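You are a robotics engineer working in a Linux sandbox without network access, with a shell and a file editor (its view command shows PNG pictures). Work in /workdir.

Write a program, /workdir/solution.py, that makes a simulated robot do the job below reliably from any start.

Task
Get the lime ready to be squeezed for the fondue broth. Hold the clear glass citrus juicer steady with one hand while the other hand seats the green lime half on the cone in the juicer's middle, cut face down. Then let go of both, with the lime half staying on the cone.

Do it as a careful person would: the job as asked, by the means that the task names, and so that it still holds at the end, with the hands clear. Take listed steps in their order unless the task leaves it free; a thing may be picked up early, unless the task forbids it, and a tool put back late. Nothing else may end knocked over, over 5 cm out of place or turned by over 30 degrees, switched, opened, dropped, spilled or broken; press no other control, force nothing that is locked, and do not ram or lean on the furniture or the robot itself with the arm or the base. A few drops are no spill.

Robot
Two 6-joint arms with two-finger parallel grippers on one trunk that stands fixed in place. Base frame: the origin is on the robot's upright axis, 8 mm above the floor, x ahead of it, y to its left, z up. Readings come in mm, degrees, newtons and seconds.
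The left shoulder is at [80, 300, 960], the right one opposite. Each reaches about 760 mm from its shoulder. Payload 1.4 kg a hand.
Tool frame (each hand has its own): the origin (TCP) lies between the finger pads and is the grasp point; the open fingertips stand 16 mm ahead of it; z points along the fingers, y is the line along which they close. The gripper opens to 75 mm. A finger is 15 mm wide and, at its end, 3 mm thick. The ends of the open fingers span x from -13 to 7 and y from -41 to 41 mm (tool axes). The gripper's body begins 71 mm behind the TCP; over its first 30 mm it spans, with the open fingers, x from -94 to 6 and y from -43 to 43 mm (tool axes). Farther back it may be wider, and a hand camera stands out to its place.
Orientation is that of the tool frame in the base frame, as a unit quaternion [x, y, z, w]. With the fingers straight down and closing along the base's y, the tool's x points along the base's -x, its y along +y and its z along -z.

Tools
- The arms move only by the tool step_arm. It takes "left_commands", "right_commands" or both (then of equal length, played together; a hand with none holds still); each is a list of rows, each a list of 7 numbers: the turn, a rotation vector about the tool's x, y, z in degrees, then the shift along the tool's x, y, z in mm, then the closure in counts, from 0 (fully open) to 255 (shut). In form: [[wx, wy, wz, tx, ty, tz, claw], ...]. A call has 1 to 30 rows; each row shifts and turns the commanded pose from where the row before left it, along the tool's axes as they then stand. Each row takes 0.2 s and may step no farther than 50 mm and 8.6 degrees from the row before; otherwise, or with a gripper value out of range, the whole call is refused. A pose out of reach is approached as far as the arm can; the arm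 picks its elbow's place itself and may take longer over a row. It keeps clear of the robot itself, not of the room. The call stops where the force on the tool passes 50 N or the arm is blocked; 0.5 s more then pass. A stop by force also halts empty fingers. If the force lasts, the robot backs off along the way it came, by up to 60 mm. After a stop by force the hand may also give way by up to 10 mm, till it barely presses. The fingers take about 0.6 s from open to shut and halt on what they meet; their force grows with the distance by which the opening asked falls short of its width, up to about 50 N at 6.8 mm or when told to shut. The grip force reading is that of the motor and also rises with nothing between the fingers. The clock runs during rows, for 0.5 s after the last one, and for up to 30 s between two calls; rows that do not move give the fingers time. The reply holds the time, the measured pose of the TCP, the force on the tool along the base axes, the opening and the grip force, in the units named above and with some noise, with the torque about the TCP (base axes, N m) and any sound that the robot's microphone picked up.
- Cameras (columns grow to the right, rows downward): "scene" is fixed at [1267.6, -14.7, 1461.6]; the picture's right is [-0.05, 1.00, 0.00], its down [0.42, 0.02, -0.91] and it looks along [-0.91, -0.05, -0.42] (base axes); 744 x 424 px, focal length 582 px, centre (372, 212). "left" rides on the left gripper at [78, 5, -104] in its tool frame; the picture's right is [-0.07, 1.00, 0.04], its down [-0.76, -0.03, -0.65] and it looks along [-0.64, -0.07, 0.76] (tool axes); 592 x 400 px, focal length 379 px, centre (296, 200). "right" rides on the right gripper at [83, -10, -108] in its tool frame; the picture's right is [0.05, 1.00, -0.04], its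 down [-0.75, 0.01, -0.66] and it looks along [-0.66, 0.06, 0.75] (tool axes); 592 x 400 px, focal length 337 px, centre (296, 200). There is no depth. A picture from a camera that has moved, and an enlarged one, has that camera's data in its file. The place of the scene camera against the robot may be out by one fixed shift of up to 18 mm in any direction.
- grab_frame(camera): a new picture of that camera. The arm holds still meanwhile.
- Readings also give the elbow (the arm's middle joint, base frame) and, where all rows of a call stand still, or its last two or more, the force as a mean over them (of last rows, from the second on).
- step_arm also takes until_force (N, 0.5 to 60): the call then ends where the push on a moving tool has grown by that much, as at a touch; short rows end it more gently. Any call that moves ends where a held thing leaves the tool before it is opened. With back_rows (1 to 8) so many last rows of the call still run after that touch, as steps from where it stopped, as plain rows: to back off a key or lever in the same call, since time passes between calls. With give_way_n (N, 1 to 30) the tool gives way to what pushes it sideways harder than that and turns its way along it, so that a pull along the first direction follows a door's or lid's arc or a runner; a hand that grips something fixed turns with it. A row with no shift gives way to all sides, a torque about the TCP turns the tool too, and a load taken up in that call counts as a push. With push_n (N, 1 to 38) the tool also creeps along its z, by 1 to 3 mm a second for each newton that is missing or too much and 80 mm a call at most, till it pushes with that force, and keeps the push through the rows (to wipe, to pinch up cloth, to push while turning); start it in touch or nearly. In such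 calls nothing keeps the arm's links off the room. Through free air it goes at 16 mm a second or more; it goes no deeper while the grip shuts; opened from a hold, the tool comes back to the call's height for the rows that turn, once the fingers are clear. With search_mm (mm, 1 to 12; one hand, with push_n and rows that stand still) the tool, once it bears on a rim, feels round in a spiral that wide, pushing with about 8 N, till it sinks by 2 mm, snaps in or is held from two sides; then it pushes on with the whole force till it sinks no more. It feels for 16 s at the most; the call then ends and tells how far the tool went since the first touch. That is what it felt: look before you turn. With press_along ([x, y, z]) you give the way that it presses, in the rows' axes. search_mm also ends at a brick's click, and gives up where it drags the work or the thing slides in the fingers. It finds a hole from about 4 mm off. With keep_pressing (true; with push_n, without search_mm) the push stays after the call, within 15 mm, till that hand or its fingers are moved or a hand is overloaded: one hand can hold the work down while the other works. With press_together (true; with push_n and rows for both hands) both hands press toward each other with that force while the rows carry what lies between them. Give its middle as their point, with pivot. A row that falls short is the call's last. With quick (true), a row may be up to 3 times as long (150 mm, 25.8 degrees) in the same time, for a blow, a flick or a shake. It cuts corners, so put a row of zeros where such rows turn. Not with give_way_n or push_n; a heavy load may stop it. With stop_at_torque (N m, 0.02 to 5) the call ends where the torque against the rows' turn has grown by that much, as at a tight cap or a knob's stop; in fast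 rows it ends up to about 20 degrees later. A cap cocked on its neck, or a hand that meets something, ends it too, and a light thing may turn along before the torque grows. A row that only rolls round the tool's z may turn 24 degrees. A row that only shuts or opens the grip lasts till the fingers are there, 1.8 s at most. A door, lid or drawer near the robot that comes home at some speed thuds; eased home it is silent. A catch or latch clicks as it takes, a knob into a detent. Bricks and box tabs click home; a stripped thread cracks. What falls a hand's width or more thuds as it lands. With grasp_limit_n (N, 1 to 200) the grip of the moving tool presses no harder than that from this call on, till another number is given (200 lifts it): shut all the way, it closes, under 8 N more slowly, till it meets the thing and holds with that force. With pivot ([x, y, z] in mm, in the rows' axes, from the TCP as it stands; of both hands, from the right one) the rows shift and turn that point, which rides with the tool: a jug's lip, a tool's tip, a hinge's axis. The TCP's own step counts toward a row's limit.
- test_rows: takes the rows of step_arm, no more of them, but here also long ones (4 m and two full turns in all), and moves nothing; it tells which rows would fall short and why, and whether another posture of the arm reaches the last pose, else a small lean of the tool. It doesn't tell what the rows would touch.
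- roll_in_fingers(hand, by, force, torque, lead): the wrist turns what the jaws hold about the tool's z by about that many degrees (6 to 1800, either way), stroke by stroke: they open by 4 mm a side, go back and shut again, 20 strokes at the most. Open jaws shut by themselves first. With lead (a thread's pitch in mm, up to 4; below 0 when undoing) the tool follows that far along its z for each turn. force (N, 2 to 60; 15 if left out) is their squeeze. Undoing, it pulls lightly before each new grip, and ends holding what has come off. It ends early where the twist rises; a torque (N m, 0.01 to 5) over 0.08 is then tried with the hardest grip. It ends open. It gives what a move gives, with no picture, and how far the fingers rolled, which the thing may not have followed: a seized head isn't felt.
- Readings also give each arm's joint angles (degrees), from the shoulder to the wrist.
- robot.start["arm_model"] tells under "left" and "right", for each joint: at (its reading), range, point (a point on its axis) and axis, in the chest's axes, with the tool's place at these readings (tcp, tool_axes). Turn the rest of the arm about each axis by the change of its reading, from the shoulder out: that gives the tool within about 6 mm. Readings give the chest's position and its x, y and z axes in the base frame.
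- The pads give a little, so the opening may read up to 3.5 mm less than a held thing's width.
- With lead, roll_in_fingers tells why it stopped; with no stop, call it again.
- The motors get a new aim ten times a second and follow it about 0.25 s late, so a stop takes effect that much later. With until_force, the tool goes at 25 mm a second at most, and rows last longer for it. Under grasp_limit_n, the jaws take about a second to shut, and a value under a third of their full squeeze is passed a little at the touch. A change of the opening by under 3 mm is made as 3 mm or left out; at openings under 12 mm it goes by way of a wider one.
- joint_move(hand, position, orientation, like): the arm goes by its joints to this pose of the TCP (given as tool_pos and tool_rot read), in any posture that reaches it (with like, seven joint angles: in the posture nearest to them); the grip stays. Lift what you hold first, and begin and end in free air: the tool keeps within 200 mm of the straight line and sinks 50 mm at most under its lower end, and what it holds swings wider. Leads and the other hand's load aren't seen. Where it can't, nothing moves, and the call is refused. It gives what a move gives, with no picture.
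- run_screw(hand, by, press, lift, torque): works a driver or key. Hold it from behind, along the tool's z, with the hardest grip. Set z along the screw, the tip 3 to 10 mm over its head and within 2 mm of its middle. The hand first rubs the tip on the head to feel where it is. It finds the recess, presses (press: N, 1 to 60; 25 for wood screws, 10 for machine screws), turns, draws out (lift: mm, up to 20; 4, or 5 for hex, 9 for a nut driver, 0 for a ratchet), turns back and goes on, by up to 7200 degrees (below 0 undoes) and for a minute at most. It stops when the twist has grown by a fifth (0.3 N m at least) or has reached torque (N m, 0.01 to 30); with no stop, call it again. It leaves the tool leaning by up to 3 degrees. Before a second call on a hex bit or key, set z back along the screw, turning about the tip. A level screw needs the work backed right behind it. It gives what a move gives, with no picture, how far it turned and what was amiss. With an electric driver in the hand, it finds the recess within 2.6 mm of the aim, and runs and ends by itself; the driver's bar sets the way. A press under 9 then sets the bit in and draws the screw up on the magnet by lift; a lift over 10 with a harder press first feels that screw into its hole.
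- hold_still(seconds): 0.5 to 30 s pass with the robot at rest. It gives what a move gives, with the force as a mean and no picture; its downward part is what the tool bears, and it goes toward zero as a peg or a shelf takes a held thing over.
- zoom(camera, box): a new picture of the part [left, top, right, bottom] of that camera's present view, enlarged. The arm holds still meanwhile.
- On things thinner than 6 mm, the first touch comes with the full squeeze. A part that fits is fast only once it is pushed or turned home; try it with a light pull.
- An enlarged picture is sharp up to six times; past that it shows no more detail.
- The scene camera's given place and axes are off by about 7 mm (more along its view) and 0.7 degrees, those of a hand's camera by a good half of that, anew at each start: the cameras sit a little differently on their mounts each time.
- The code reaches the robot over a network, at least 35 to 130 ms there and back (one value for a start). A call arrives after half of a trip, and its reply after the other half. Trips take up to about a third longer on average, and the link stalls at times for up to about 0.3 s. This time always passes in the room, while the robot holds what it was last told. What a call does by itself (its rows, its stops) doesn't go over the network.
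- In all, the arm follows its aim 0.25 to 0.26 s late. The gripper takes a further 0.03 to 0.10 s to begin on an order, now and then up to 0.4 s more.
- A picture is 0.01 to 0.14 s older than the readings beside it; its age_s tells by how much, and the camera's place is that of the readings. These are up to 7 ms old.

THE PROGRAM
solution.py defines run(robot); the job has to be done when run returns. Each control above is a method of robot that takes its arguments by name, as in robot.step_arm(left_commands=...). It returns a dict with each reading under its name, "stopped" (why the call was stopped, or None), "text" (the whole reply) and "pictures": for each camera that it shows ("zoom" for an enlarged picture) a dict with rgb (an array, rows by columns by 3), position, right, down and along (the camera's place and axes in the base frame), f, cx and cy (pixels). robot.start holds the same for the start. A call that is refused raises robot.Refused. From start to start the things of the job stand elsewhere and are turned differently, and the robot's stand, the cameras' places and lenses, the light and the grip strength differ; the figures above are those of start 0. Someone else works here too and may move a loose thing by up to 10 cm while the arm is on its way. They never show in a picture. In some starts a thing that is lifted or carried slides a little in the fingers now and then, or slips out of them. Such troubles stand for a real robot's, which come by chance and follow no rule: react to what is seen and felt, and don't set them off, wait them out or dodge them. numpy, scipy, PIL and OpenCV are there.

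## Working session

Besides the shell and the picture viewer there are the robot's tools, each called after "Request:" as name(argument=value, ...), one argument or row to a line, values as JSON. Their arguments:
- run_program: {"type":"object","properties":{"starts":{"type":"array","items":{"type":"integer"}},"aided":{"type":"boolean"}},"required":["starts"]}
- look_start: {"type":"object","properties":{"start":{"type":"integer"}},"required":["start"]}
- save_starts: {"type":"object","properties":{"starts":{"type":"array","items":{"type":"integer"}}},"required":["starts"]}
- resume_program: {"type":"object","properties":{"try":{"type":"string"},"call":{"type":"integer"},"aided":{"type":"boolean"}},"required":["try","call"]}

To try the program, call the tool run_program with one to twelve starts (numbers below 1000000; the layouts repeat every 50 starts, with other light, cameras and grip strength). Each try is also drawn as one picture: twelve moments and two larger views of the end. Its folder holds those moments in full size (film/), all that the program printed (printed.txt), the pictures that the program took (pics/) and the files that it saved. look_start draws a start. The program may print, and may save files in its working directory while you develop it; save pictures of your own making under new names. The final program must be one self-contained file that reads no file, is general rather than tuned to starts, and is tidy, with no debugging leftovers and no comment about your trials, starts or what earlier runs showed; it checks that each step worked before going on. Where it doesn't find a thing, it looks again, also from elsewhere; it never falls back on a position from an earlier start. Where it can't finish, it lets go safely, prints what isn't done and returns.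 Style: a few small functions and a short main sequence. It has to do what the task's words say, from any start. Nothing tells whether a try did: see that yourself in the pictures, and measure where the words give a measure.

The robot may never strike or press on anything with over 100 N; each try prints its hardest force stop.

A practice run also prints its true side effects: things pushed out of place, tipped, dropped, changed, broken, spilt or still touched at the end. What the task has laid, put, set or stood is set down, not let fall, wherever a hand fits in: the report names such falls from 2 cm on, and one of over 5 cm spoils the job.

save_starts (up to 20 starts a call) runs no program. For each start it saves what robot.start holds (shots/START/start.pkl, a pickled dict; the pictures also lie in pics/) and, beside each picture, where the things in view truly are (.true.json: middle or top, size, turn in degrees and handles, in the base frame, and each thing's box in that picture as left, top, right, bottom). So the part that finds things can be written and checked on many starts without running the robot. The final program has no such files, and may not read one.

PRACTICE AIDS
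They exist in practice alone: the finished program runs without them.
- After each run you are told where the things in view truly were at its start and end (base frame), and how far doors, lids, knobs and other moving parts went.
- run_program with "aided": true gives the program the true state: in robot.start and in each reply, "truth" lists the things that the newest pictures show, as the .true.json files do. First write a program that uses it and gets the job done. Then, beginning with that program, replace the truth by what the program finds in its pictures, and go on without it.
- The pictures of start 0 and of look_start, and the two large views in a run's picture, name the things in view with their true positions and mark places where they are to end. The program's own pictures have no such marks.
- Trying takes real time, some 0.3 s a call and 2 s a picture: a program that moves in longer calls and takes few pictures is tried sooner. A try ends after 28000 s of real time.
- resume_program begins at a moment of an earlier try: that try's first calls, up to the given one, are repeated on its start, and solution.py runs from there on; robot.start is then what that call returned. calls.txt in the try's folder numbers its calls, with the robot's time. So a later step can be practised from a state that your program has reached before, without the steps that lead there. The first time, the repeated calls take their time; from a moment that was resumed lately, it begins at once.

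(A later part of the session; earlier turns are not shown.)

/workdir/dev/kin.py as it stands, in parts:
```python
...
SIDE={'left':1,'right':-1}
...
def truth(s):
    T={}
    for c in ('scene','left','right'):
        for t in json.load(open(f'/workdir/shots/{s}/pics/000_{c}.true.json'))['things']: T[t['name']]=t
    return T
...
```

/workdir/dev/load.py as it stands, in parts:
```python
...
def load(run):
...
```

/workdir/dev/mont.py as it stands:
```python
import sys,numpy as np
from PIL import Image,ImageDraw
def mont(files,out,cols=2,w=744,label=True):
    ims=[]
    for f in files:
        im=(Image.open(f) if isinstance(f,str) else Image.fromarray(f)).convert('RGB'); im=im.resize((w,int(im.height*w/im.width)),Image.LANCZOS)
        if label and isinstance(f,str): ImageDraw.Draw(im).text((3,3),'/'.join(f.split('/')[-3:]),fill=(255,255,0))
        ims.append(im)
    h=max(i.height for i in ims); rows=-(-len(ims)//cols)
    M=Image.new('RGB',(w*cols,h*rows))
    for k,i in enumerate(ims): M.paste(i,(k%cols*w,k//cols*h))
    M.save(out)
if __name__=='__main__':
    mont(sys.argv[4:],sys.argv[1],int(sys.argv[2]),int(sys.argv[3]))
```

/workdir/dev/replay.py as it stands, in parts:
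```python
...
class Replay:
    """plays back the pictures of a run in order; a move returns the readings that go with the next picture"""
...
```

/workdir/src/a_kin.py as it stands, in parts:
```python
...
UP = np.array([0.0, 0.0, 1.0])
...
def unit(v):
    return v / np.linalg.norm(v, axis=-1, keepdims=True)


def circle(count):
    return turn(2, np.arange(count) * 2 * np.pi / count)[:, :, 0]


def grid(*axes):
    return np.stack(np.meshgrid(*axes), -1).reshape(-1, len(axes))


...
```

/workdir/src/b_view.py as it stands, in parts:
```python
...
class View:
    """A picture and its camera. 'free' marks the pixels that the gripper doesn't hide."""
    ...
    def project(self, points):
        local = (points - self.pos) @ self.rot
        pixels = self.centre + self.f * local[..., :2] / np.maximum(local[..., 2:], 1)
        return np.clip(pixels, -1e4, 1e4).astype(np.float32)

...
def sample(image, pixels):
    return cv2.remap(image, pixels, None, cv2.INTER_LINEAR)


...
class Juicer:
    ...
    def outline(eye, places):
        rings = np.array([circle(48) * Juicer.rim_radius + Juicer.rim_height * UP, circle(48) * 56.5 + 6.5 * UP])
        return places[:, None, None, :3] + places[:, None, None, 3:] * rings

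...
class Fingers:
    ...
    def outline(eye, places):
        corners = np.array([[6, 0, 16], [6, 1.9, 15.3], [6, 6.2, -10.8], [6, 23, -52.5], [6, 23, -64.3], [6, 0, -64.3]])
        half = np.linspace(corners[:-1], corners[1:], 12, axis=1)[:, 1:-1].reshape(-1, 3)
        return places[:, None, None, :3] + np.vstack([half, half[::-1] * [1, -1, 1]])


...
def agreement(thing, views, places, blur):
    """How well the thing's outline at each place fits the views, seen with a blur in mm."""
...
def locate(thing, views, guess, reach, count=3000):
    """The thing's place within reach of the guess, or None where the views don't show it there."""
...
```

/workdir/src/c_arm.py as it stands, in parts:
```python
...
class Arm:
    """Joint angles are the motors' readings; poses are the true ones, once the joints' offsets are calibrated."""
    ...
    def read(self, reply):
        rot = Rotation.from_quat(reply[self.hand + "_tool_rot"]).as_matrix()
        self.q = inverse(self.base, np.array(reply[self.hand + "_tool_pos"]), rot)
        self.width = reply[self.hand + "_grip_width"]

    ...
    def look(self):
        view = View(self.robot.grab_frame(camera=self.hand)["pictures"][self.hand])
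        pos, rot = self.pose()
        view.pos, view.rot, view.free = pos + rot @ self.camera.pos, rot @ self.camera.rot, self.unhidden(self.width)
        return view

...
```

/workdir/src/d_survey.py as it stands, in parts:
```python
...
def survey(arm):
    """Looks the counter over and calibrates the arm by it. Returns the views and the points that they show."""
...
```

View /tmp/m.png

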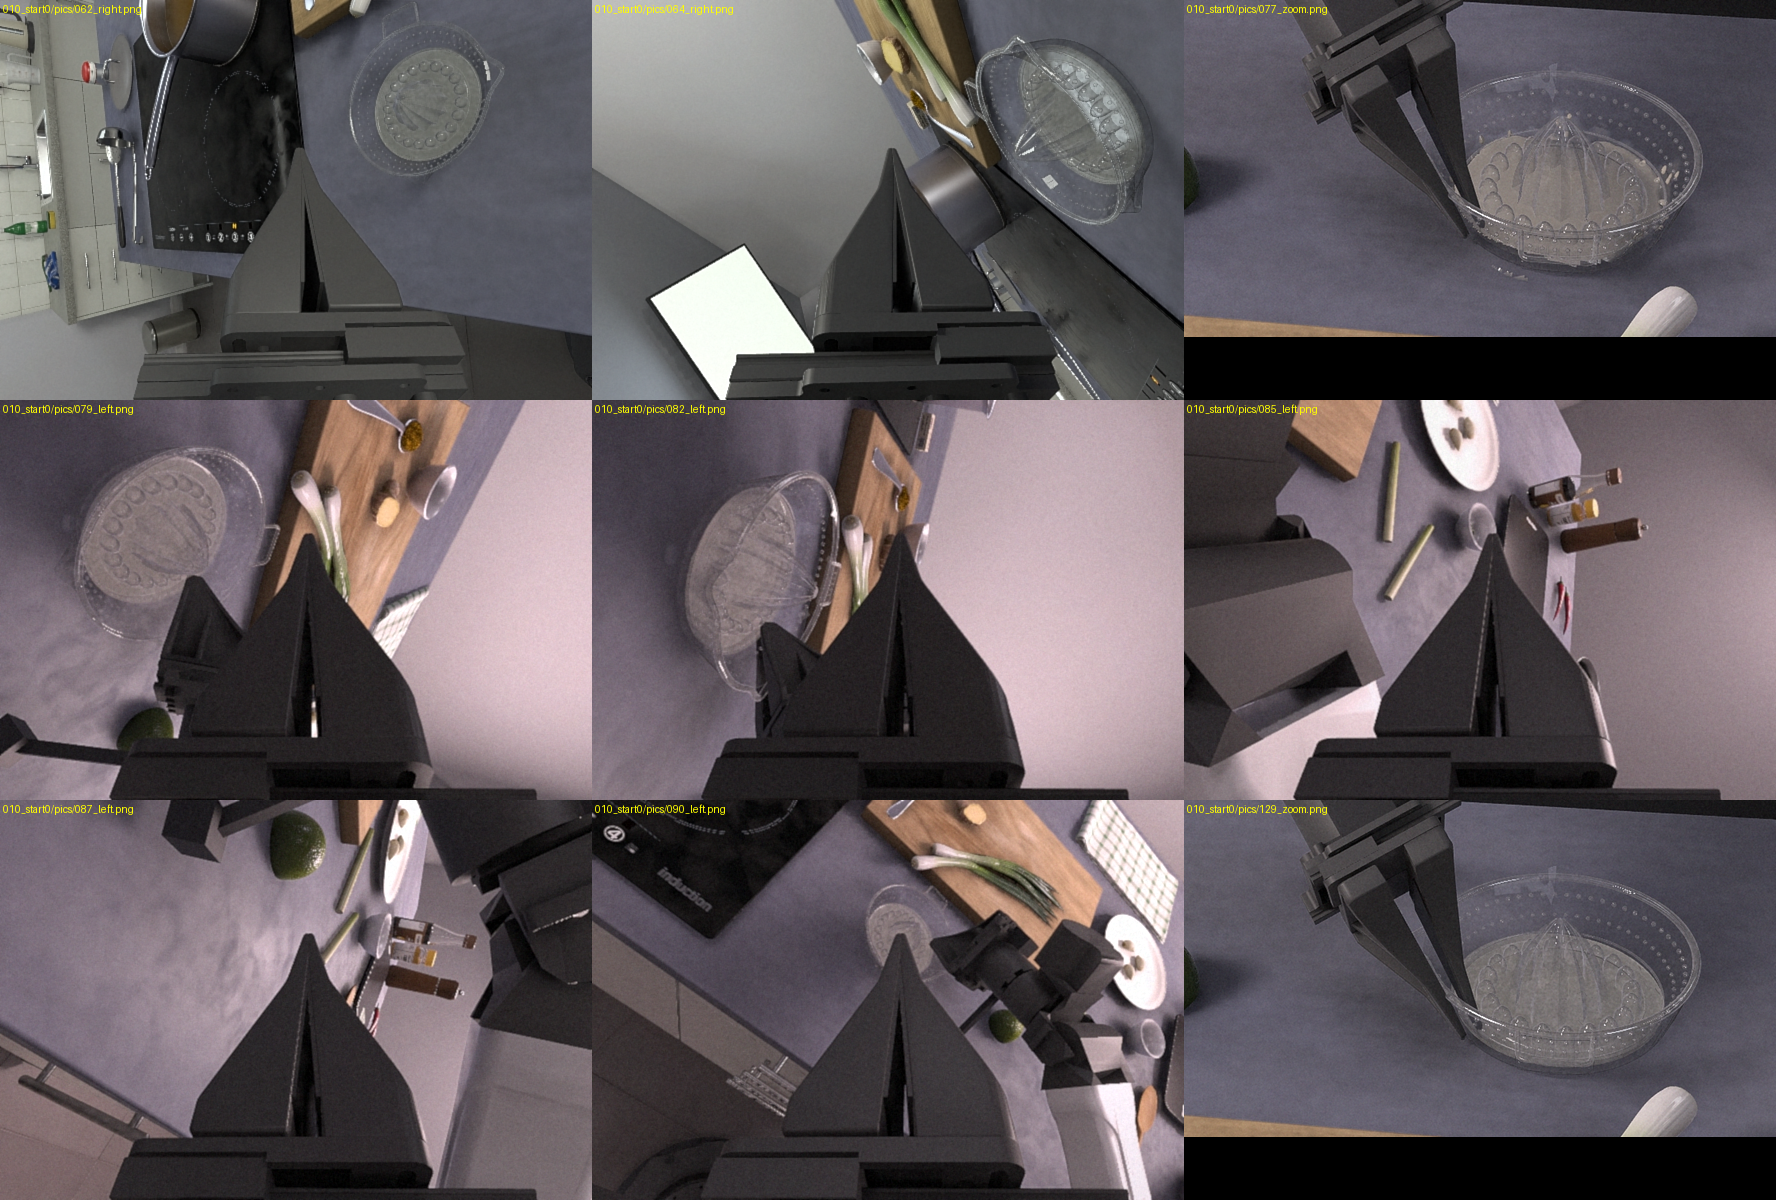

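```bash
cd /workdir && python3 dev/mont.py /tmp/m.png 3 592 runs/010_start25/pics/{079_zoom,087_right,089_right,092_right,109_right,111_right,123_right,125_right,135_zoom}.png
```

```text
(no output)
```

View /tmp/m.png

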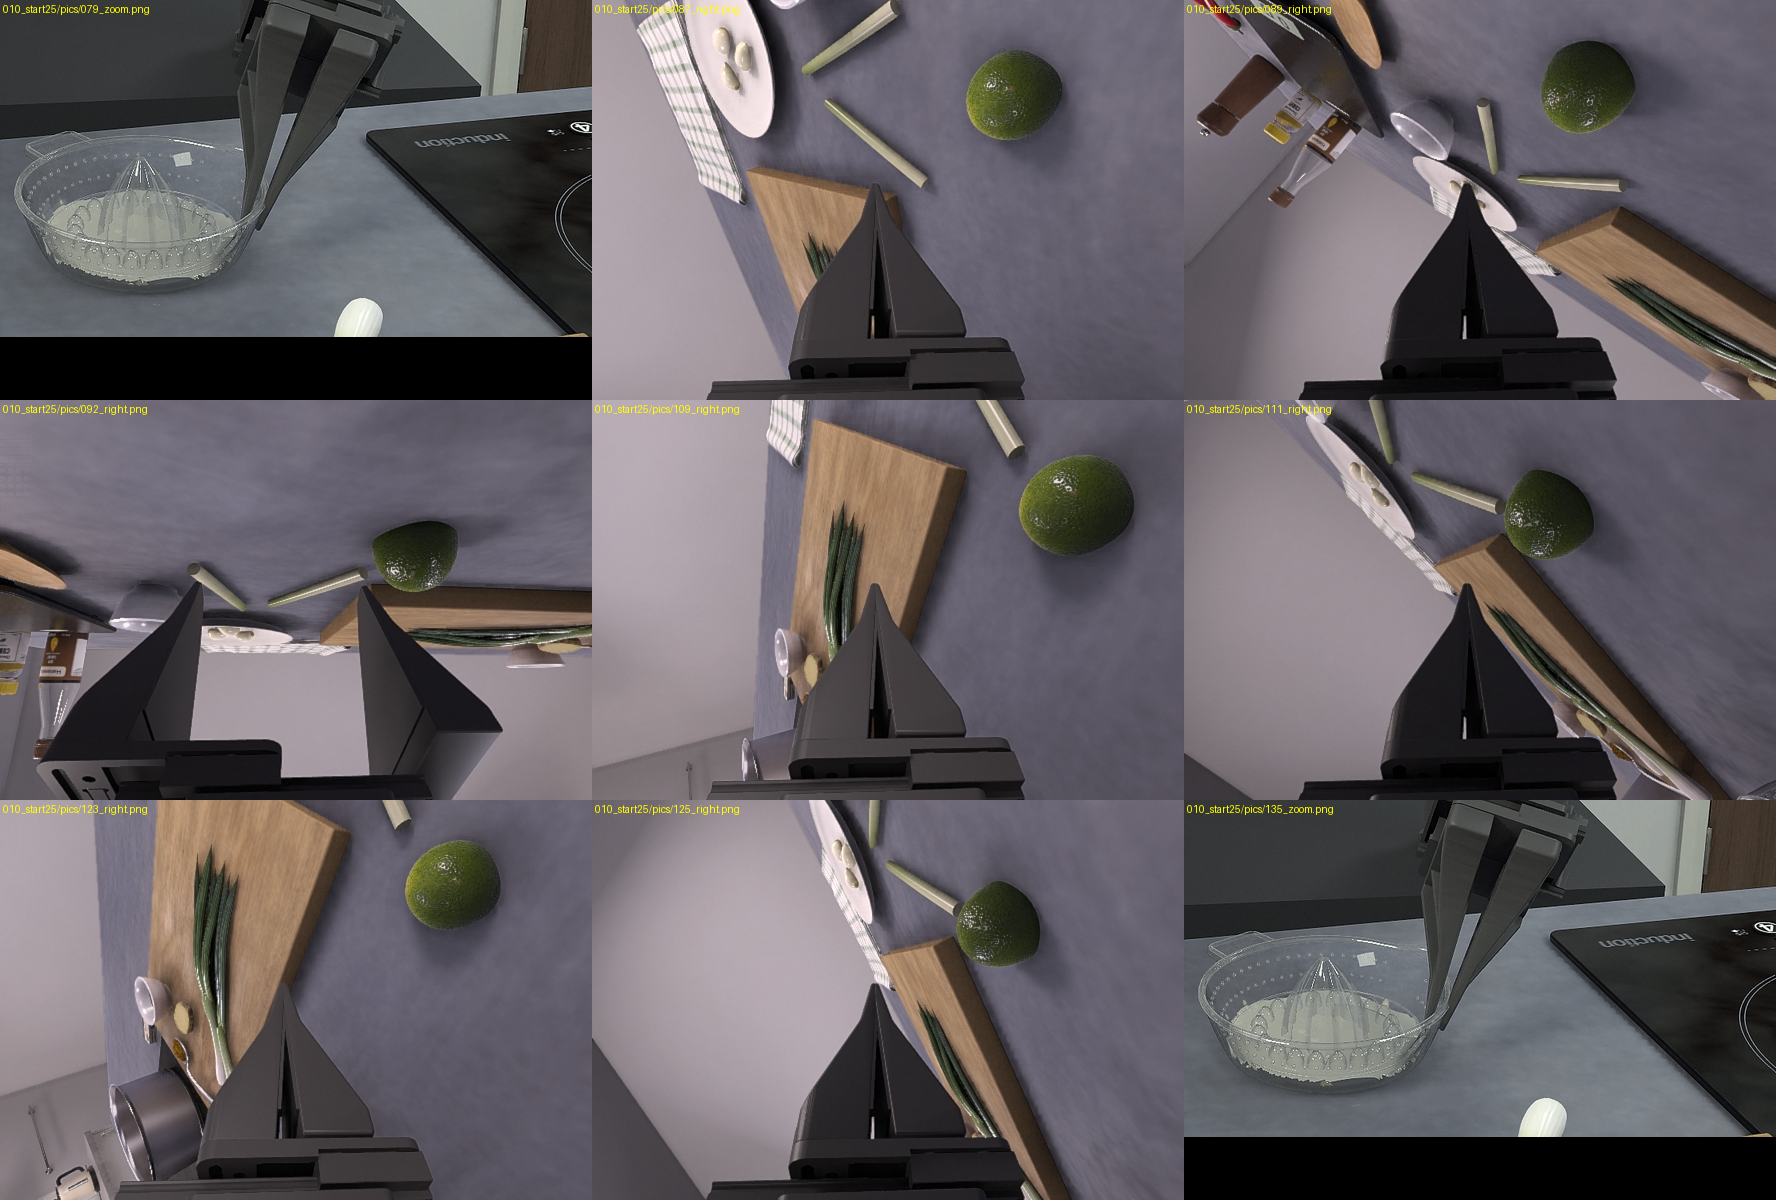

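```bash
cd /workdir && ls runs/010_start34/pics/*.png | tail -24 | xargs -n1 basename | tr '\n' ' '; cat dev/replay.py; f=($(ls runs/010_start34/pics/*.png | tail -20)); python3 dev/mont.py /tmp/m.png 3 592 ${f[@]:0:12}
```

```text
055_right.png 057_right.png 060_right.png 062_right.png 066_left.png 068_left.png 077_zoom.png 079_right.png 082_right.png 084_right.png 087_right.png 089_right.png 096_zoom.png 100_right.png 110_zoom.png 115_right.png 118_right.png 122_right.png 124_right.png 126_right.png 128_right.png 131_right.png 133_right.png 134_zoom.png import glob,pickle,sys,time,json
for f in sorted(glob.glob('/workdir/src/[a-z]_*.py')): exec(compile(open(f).read(),f,'exec'))
sys.path.insert(0,'/workdir/dev')
from mont import mont
np.set_printoptions(precision=1,suppress=True,linewidth=190)
class Replay:
    """plays back the pictures of a run in order; a move returns the readings that go with the next picture"""
    def __init__(s,run):
        s.calls=pickle.load(open(f'/workdir/runs/{run}/calls.pkl','rb'));s.start=s.calls[0][2];s.pics=[i for i,c in enumerate(s.calls) if c[0]=='grab_frame'];s.n=0
        s.T={}
        for c in s.calls[:56][::-1]:
            for t in c[2].get('truth',[]): s.T.setdefault(t['name'],t)
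        if s.T:
            J=s.T['glass citrus juicer'];s.z0=J['foot_top_z'][0]
            s.J=np.array([*s.T['juicer cone']['top'][:2],s.z0,J['size'][1]/157]);s.L=np.array([*s.T['lime half']['centre'][:2],s.z0,s.J[3]])
    def step_arm(s,**kw):
        i=s.pics[min(s.n,len(s.pics)-1)]
        while s.calls[i][0]!='step_arm': i-=1
        return s.calls[i][2]
    def grab_frame(s,camera): s.n+=1;return s.calls[s.pics[s.n-1]][2]
```

View /tmp/m.png

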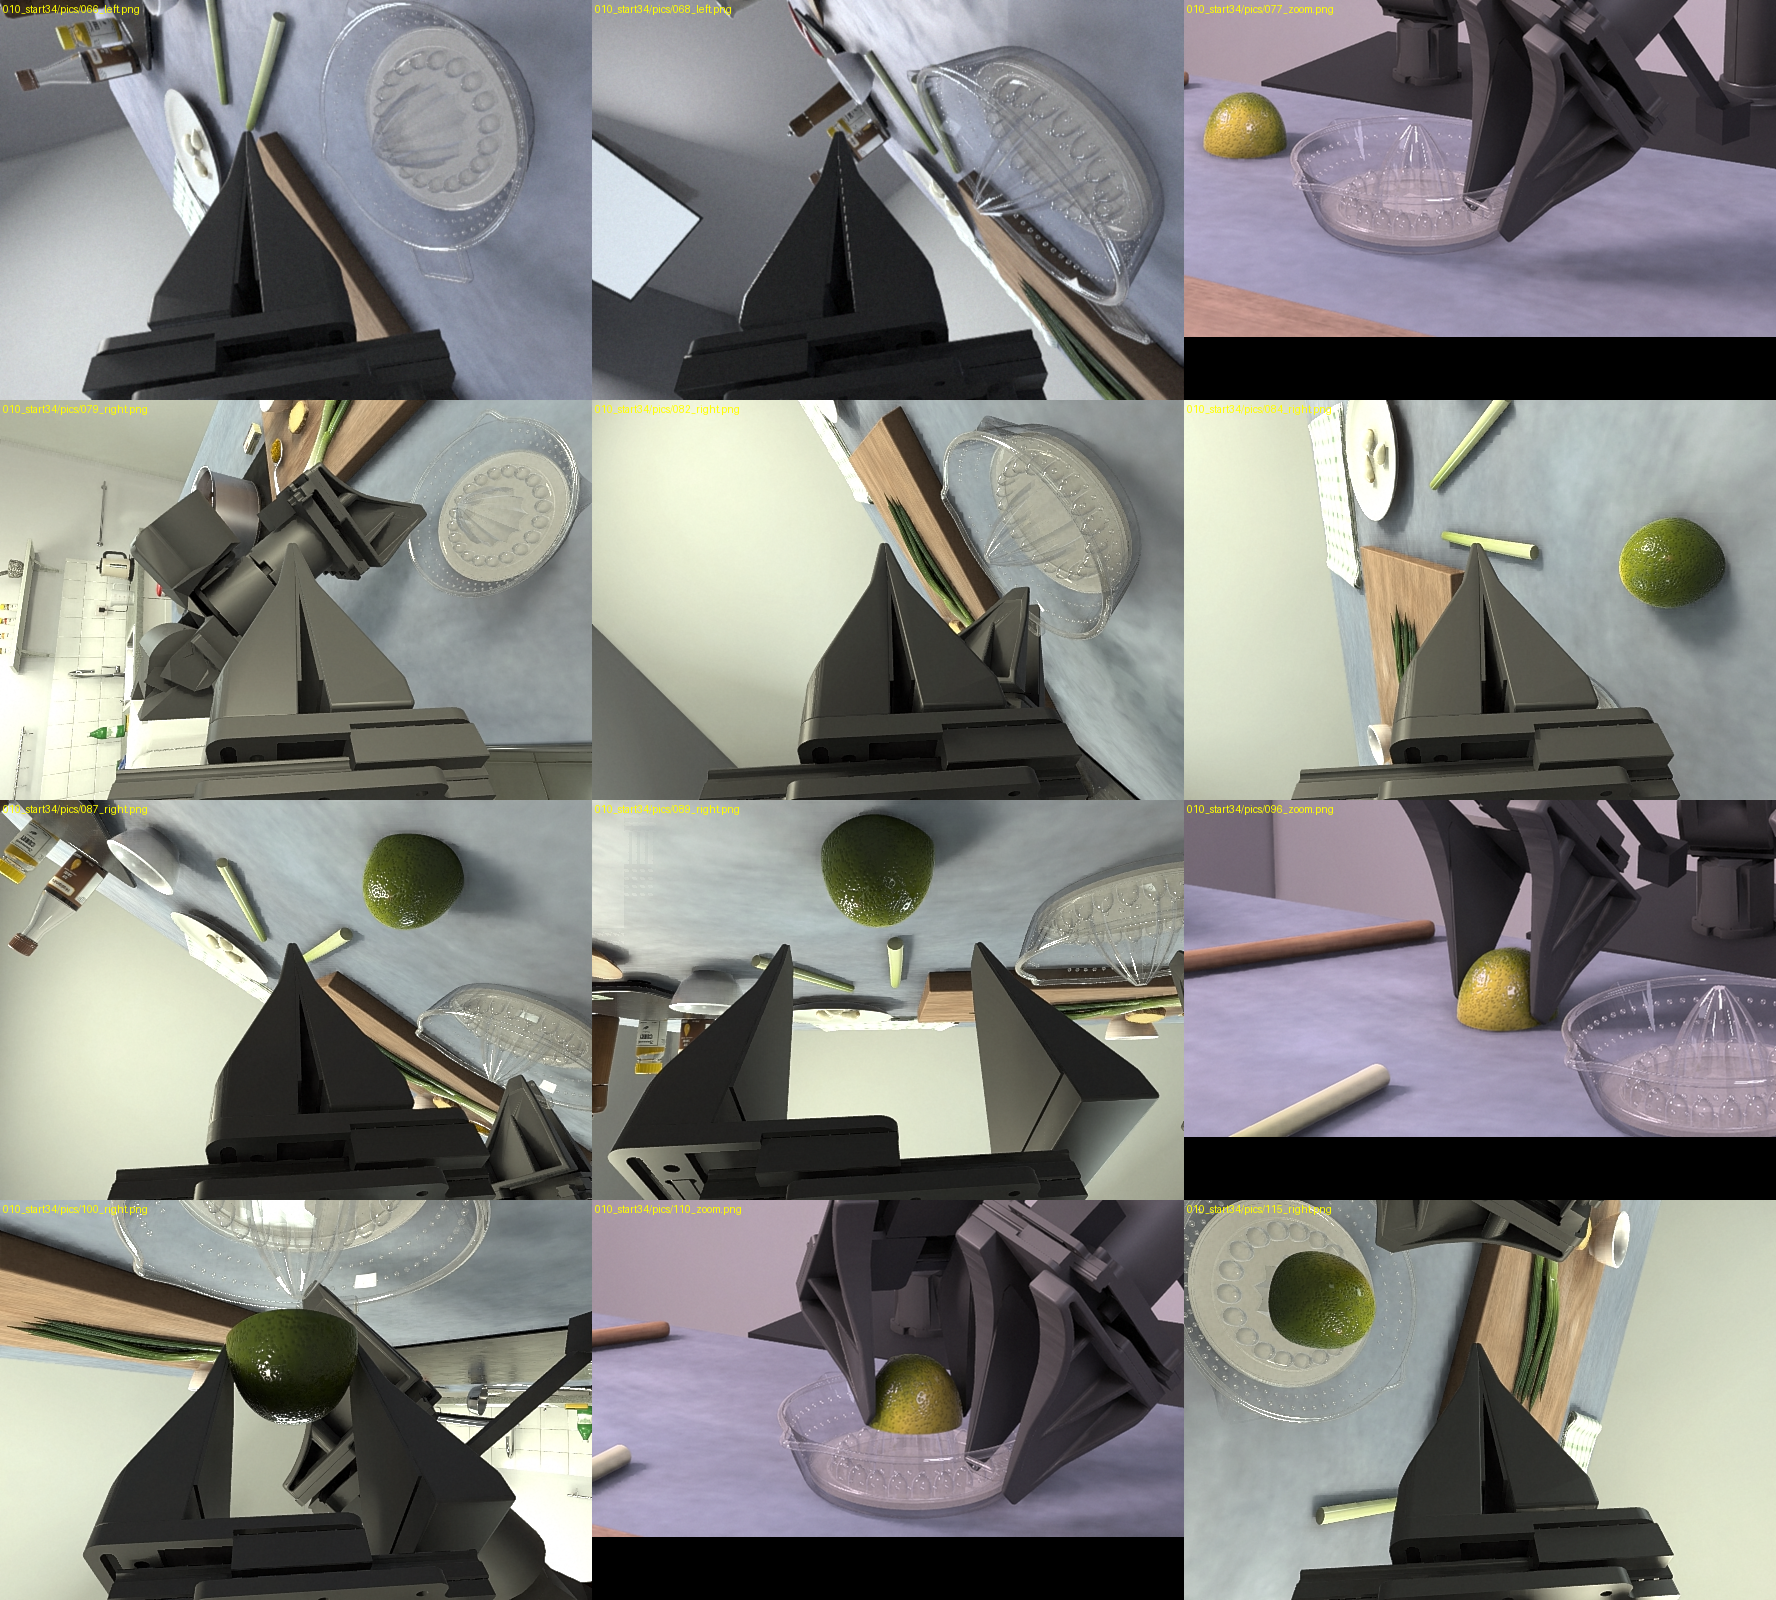

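```bash
cd /workdir && cat > dev/v1.py <<'E'
exec(open('/workdir/dev/replay.py').read())
out={}
for run in ('010_start34','010_start25','010_start0'):
    R=Replay(run);arms={h:Arm(R,h) for h in SIDE}
    for a in arms.values(): a.opening=0;survey(a)
    V=[];T={}
    for i,c in enumerate(R.calls):
        for t in c[2].get('truth',[]): T[t['name']]=t
        if c[0]=='step_arm':
            for a in arms.values(): a.read(c[2])
        if c[0]=='grab_frame' and R.pics.index(i)>=24 and c[1]['camera']!='scene':
            R.n=R.pics.index(i);v=arms[c[1]['camera']].look();V.append((i,c[1]['camera'],v.__dict__,dict(T)))
    out[run]=V
pickle.dump(out,open('/workdir/dev/V.pkl','wb'))
E
python3 dev/v1.py; cat > dev/v2.py <<'E'
exec(open('/workdir/dev/replay.py').read())
from kin import truth
r=[]
for s in range(35):
    T=truth(s)
    try: J=T['glass citrus juicer'];L=T['lime half'];r.append([J['foot_top_z'][0],J['size'][1]/157,J['size'][2]/54,(L['size'][0]+L['size'][1])/105.2,L['size'][2]/34])
    except KeyError: pass
r=np.array(r);k=r[:,:1]/r[:,1:];print(k.mean(0),k.std(0),k.min(0),k.max(0));np.set_printoptions(precision=3);print((r[:,3]/r[:,1]).std(),(r[:,3]/r[:,1]).mean())
print(truth(0)['glass citrus juicer'],truth(0)['lime half'],truth(0)['juicer cone'])
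E
python3 dev/v2.py
```

```text
[966.8 962.4 963.8 963.2] [ 6.6  7.6  6.8 11. ] [956.6 946.7 951.9 941. ] [978.2 977.6 977.7 984.9]
0.003907202591506356 1.0031020141487996
{'name': 'glass citrus juicer', 'centre': [596.0, 111.0, 986.0], 'size': [139.0, 157.0, 54.0], 'yaw': -94.0, 'tilt': 0, 'foot_top_z': [959.0, 1013.0]} {'name': 'lime half', 'centre': [581.0, -107.0, 976.0], 'size': [54.0, 51.0, 34.0], 'yaw': -112.0, 'tilt': 0, 'foot_top_z': [959.0, 993.0], 'box': [529, 351, 581, 389]} {'name': 'juicer cone', 'top': [586.0, 112.0, 989.0], 'size': [43.0, 43.0], 'yaw': 45.0}
```

```bash
cd /workdir && cat > dev/v3.py <<'E'
exec(open('/workdir/dev/replay.py').read())
def mk(d):
    v=View.__new__(View);v.__dict__.update(d);return v
def tp(T,thing):
    if thing is Juicer: J=T['glass citrus juicer'];return np.array([*T['juicer cone']['top'][:2],T['juicer cone']['top'][2]-30*J['size'][1]/157,J['size'][1]/157])
    L=T['lime half'];return np.array([*L['centre'][:2],L['centre'][2]-L['size'][2]/2,(L['size'][0]+L['size'][1])/105.2])
def single(thing,v,p,r=14):
    s=thing.sure;thing.sure=-1;q=locate(thing,[v],p,np.array([r,r,r,0]),4000);thing.sure=s
    sight=unit(p[:3]+15*UP-v.pos);ac=unit(np.cross(sight,UP));e=(q-p)[:3]
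    return np.array([e@sight,e@ac,e@np.cross(ac,sight)]),[agreement(thing,[v],q[None],b)[0] for b in(.7,1.5,2.2)],np.linalg.norm(p[:3]-v.pos),np.degrees(np.arcsin(-sight[2])),q
def draw(v,thing,q,img=None,col=(255,0,0)):
    img=v.rgb.copy() if img is None else img
    for x in v.project(thing.outline(v.pos,q[None])).reshape(-1,2): cv2.circle(img,np.round(x).astype(int),1,col,-1)
    return img
if __name__=='__main__':
  for run,V in pickle.load(open('dev/V.pkl','rb')).items():
    for i,h,d,T in V:
        v=mk(d)
        for thing in(Juicer,Lime):
            p=tp(T,thing)
            if np.linalg.norm(p[:3]-v.pos)>340 or sample(v.free,v.project(thing.outline(v.pos,p[None]))[0]).mean()<.3: continue
            e,s,dist,dip,q=single(thing,v,p);print(run,i,h,thing.__name__,'dist %.0f dip %.0f'%(dist,dip),'err',e,'score',np.array(s)*100)
E
python3 dev/v3.py
```

```text
010_start34 57 left Juicer dist 253 dip 48 err [-5.7  3.9 -3.2] score [49.6 41.  36. ]
010_start34 59 left Juicer dist 211 dip 19 err [-1.4  1.2  1.4] score [42.2 33.8 29.2]
010_start34 70 right Juicer dist 240 dip 28 err [ 6.6 -0.2 -0.2] score [46.8 35.8 31.8]
010_start34 72 right Lime dist 241 dip 62 err [-1.8  2.9 -0.4] score [54.8 67.3 73.4]
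010_start34 74 right Juicer dist 327 dip 21 err [-8.6  1.7 -1.2] score [46.4 38.  34.4]
010_start34 74 right Lime dist 216 dip 34 err [-2.   1.3 -1.9] score [61.8 71.3 73.9]
010_start34 76 right Juicer dist 270 dip 18 err [13.1  6.1 -2.6] score [32.4 22.5 19. ]
010_start34 76 right Lime dist 177 dip 29 err [-1.   0.4 -1.1] score [56.6 66.4 69.4]
010_start34 84 right Juicer dist 172 dip 33 err [4.3 0.4 8.8] score [40.4 32.2 28.1]
010_start34 84 right Lime dist 134 dip 8 err [17.   1.3  2.2] score [26.4 36.8 41.9]
010_start34 97 right Juicer dist 253 dip 63 err [ 4.  -4.  11.3] score [53.6 37.9 32.9]
010_start34 97 right Lime dist 227 dip 60 err [-8.5 -3.4 11.2] score [50.5 59.9 64.9]
010_start34 99 right Juicer dist 229 dip 35 err [-7.9  5.3  4.2] score [40.8 32.9 28.1]
010_start34 99 right Lime dist 211 dip 29 err [-3.8  2.5  2.4] score [50.6 59.5 64. ]
010_start34 110 right Juicer dist 249 dip 62 err [10.8  0.7  0.2] score [61.6 41.8 34.3]
010_start34 110 right Lime dist 223 dip 58 err [-1.4  2.6  0.6] score [49.9 60.4 66.7]
010_start34 112 right Juicer dist 231 dip 32 err [3.5 2.2 0.2] score [47.6 34.6 30.2]
010_start34 112 right Lime dist 215 dip 25 err [-1.7  1.8 -1.7] score [50.  59.6 63.1]
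010_start25 55 left Juicer dist 316 dip 69 err [ 8.6 -3.2  0.2] score [72.4 53.8 45. ]
010_start25 57 left Juicer dist 271 dip 28 err [ 6.5 -5.  -0.8] score [55.9 41.5 36.3]
010_start25 69 right Juicer dist 275 dip 50 err [5.9 5.8 0.3] score [52.6 43.5 38.6]
010_start25 71 right Juicer dist 211 dip 21 err [-0.1  6.9  1.5] score [38.3 33.  29.8]
010_start25 73 right Lime dist 223 dip 63 err [ 1.   4.3 -0.7] score [51.6 61.9 67.2]
010_start25 75 right Lime dist 211 dip 37 err [-1.7  3.4 -0.9] score [50.3 56.8 59.4]
010_start25 77 right Lime dist 227 dip 20 err [-2.5  3.1  0.1] score [41.5 46.5 48. ]
010_start25 79 right Lime dist 245 dip 48 err [-1.4  2.6 -0.4] score [56.1 63.2 66.4]
010_start25 81 right Lime dist 225 dip 20 err [-2.2  1.9 -0.2] score [41.6 44.3 44.6]
010_start25 91 right Lime dist 209 dip 60 err [0.9 5.7 1.5] score [49.8 59.1 63.9]
010_start25 93 right Lime dist 199 dip 27 err [-1.4  4.  -0.5] score [50.2 55.7 57.1]
010_start25 103 right Lime dist 235 dip 67 err [ 0.2  6.  -0.5] score [51.6 61.8 67.3]
010_start25 105 right Lime dist 216 dip 27 err [-0.   1.7 -0.4] score [52.7 56.5 56.9]
010_start0 56 right Juicer dist 275 dip 27 err [ 2.5  0.9 -2.7] score [50.  44.5 40.2]
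010_start0 68 left Juicer dist 287 dip 48 err [ 9.5 -2.2 -1.5] score [44.7 34.5 30. ]
010_start0 70 left Juicer dist 263 dip 30 err [ 8.3 -2.7  1.8] score [52.6 40.8 34.4]
010_start0 74 left Lime dist 334 dip 23 err [ 7.6 -6.6 -0.5] score [35.4 38.7 40.8]
010_start0 87 left Lime dist 307 dip 25 err [ 7.4 -5.5  0.6] score [26.7 29.  30. ]
010_start0 100 left Juicer dist 261 dip 33 err [14.7 -9.3  6.1] score [17.7 12.2 10.3]
010_start0 100 left Lime dist 311 dip 28 err [-5.  -3.4  3.5] score [31.4 36.  38.7]
```

```bash
cd /workdir && cat > dev/v4.py <<'E'
__name__='x';exec(open('/workdir/dev/v3.py').read())
D=pickle.load(open('dev/V.pkl','rb'));ims=[];maps=[]
rr,hh=np.arange(30,75,.5),np.arange(-3,42,.5)
for run,ids in (('010_start34',(57,59,68,70,84,110,112)),('010_start25',(55,57)),('010_start0',(54,56))):
    for i,h,d,T in D[run]:
        if i not in ids: continue
        v=mk(d);p=tp(T,Juicer);sight=unit(p[:3]+20*UP-v.pos);ac=unit(np.cross(sight,UP))
        g=grid(np.arange(-9,9,.3),np.arange(-9,9,.3));P=p+np.pad(g@[ac,np.cross(ac,sight)],((0,0),(0,1)))
        q=P[agreement(Juicer,[v],P,1).argmax()]
        im=draw(v,Juicer,q);c=v.project(q[:3]+20*UP);r=int(95*v.f/((q[:3]-v.pos)@v.rot[:,2]))
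        ims.append(cv2.resize(cv2.getRectSubPix(im,(2*r,2*r),tuple(map(float,c))),(440,440),interpolation=cv2.INTER_CUBIC))
        class Ring(Juicer):
            @staticmethod
            def outline(eye,pl): return q[:3]+q[3]*(circle(96)*pl[:,None,None,3:4]+UP*pl[:,None,None,4:])
        g=grid(rr,hh);maps.append(agreement(Ring,[v],np.column_stack([np.tile(q[:3],(len(g),1)),g]),.5).reshape(len(hh),-1))
m=np.mean(maps,0);im=cv2.applyColorMap(cv2.resize(np.clip(m[::-1]/m.max()*255,0,255).astype(np.uint8),(440,440),interpolation=cv2.INTER_NEAREST),cv2.COLORMAP_JET)[...,::-1]
from scipy import ndimage
for j,i in zip(*np.nonzero((ndimage.maximum_filter(m,5)==m)&(m>.2))): print(rr[i],hh[j],round(m[j,i],2))
ims.append(im);cv2.imwrite('/tmp/m.png',np.vstack([np.hstack(ims[k:k+4]) for k in(0,4,8)])[...,::-1])
E
python3 dev/v4.py
```

```text
55.0 2.5 0.3
56.0 6.5 0.42
67.5 35.0 0.55
```

View /tmp/m.png

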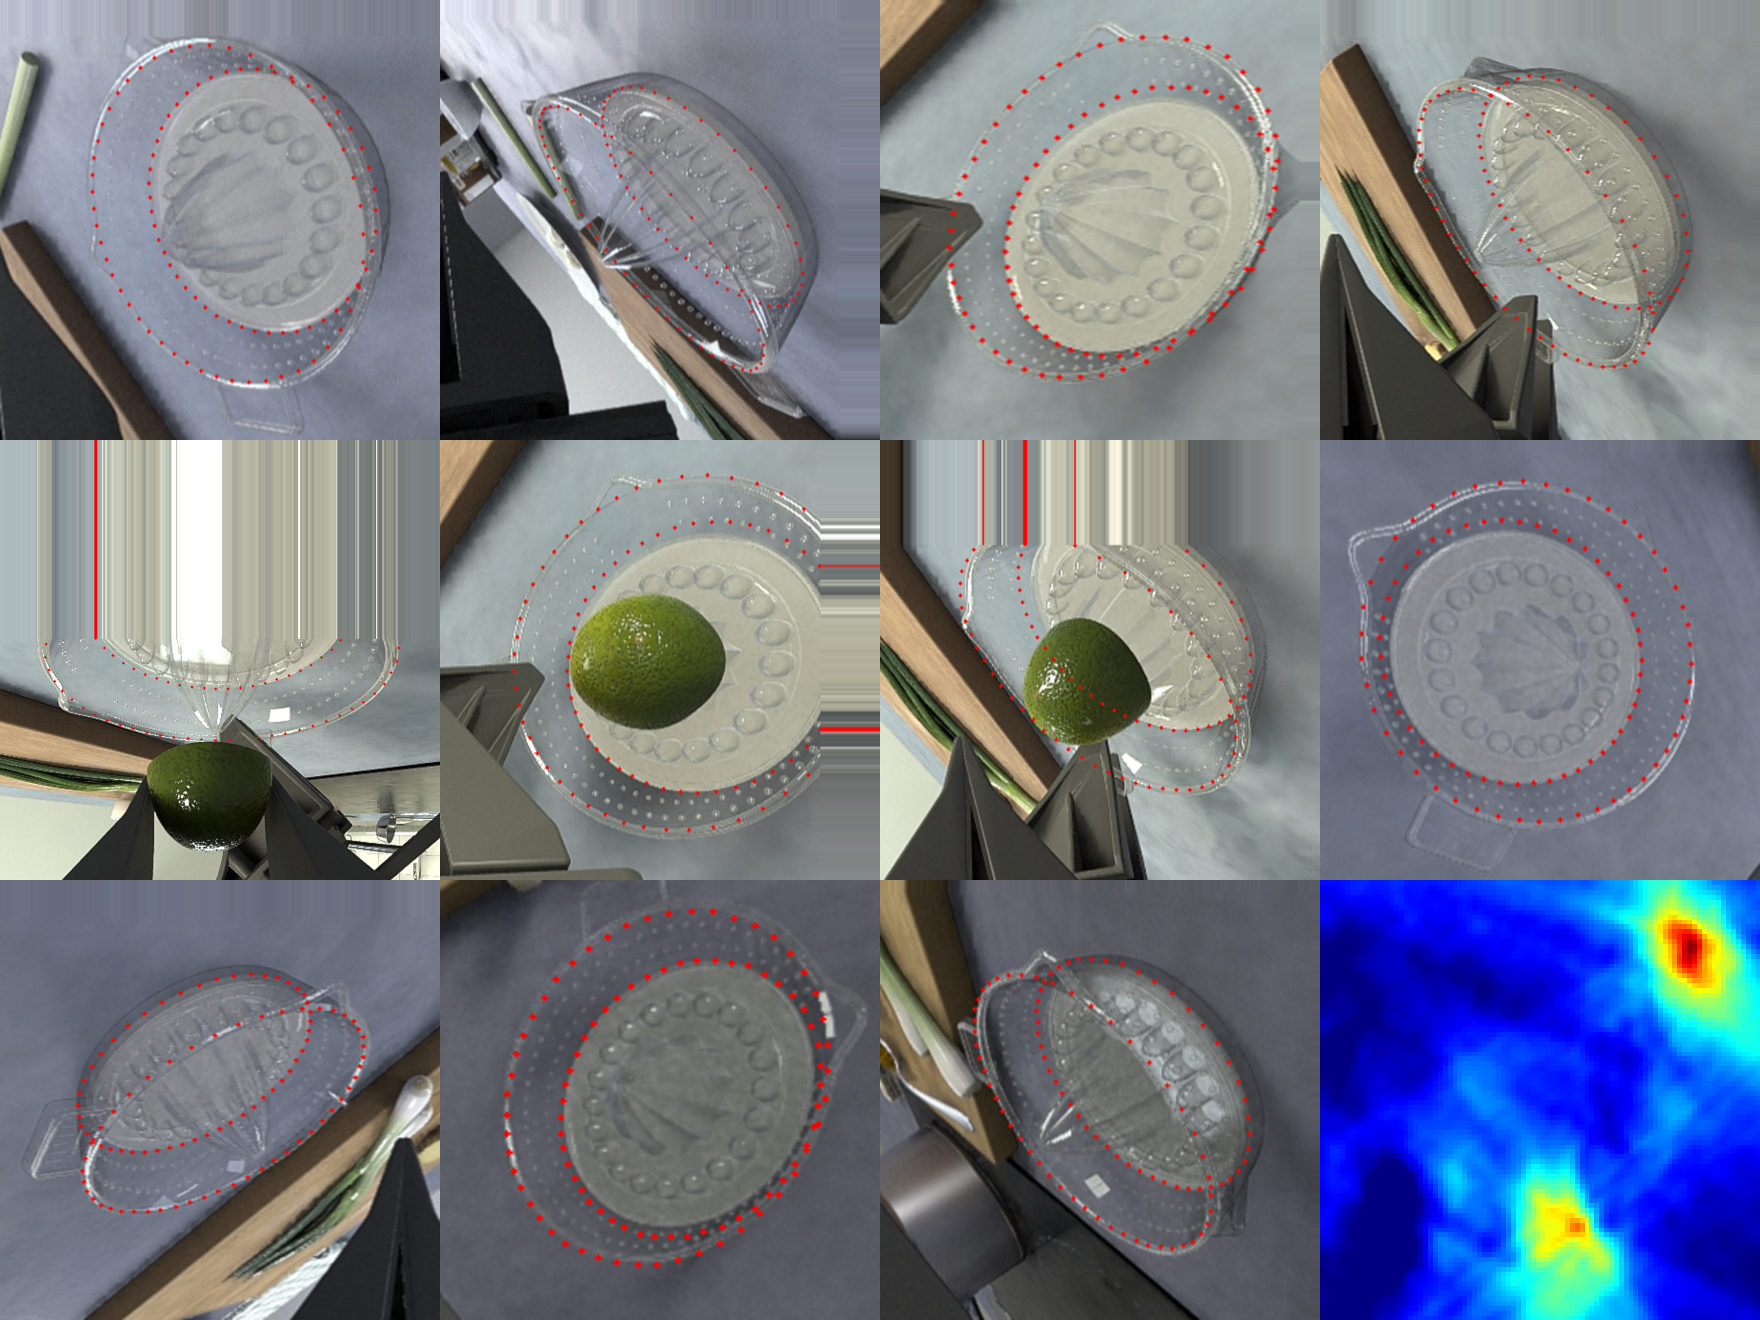

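```bash
cd /workdir && cat > dev/v5.py <<'E'
__name__='x';exec(open('/workdir/dev/v3.py').read())
D=pickle.load(open('dev/V.pkl','rb'));VS=[]
for run,ids in (('010_start34',(57,59,68,70,84,110,112)),('010_start25',(55,57,69,71)),('010_start0',(54,56,68,70))):
    VS+=[(mk(d),tp(T,Juicer)) for i,h,d,T in D[run] if i in ids]
def model(rings):
    class M(Juicer):
        @staticmethod
        def outline(eye,places): return places[:, None, None, :3] + places[:, None, None, 3:] * np.array([circle(48)*r+h*UP for r,h in rings])
    return M
for rings in ([(67.5,34.5),(56.5,6.5)],[(67.5,35)],[(67.5,35),(54.5,6.5)],[(67.5,35),(54,7.5)],[(67.5,35),(53.5,6)],[(67.5,35),(54.5,8)],[(68,35),(54.5,7)],[(67.5,35),(54.5,7),(54.5,2)]):
    M=model(rings);r=[single(M,v,p,18) for v,p in VS];e=np.array([x[0] for x in r])
    print(rings,'score %.3f'%np.mean([x[1][0] for x in r]),'mean',e.mean(0),'sd',e.std(0),e[:,0].round())
E
python3 dev/v5.py
```

```text
[(67.5, 34.5), (56.5, 6.5)] score 0.529 mean [5.9 0.8 0.5] sd [5.7 3.2 2.6] [-5. -1. 17.  6.  4. 11.  4.  9.  7.  6. -0. 15.  1.  9.  8.]
[(67.5, 35)] score 0.598 mean [-0.2  0.1 -0.2] sd [4.9 3.6 2.7] [-9. -3.  3.  5.  1.  5.  2. -1.  1. -7. -2. 10. -1. -6. -1.]
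[(67.5, 35), (54.5, 6.5)] score 0.560 mean [0.6 0.2 0.7] sd [2.2 3.2 2.3] [-3. -2.  4.  2.  1.  2.  3.  2.  3. -2.  1.  2. -0. -1. -2.]
[(67.5, 35), (54, 7.5)] score 0.555 mean [-1.7  0.3  0.2] sd [3.3 3.1 2.3] [-7. -7.  3.  1.  1.  1.  1. -2.  0. -7. -2.  0.  0. -4. -5.]
[(67.5, 35), (53.5, 6)] score 0.561 mean [-2.9 -0.3  0.7] sd [3.7 3.2 2.6] [ -9.  -3.  -1.  -0.   3.  -2.   1.  -6.   2. -11.  -1.  -3.  -2.  -6.  -6.]
[(67.5, 35), (54.5, 8)] score 0.546 mean [ 1.3  0.5 -0.3] sd [3.5 3.1 2.2] [-3. -2.  6.  3. -2.  3.  3.  3.  5. -5. -2.  7.  1. -0.  1.]
[(68, 35), (54.5, 7)] score 0.557 mean [0.4 0.3 0.5] sd [3.4 3.1 2.3] [-3. -6.  6.  3.  2.  3.  3.  0.  3. -6. -1.  3.  2. -1. -2.]
[(67.5, 35), (54.5, 7), (54.5, 2)] score 0.493 mean [-0.3  0.4  0.8] sd [3.5 3.1 2.6] [-3.  1.  5. -1.  3.  3.  5.  0. -6. -4. -2.  3. -6. -0. -3.]
```

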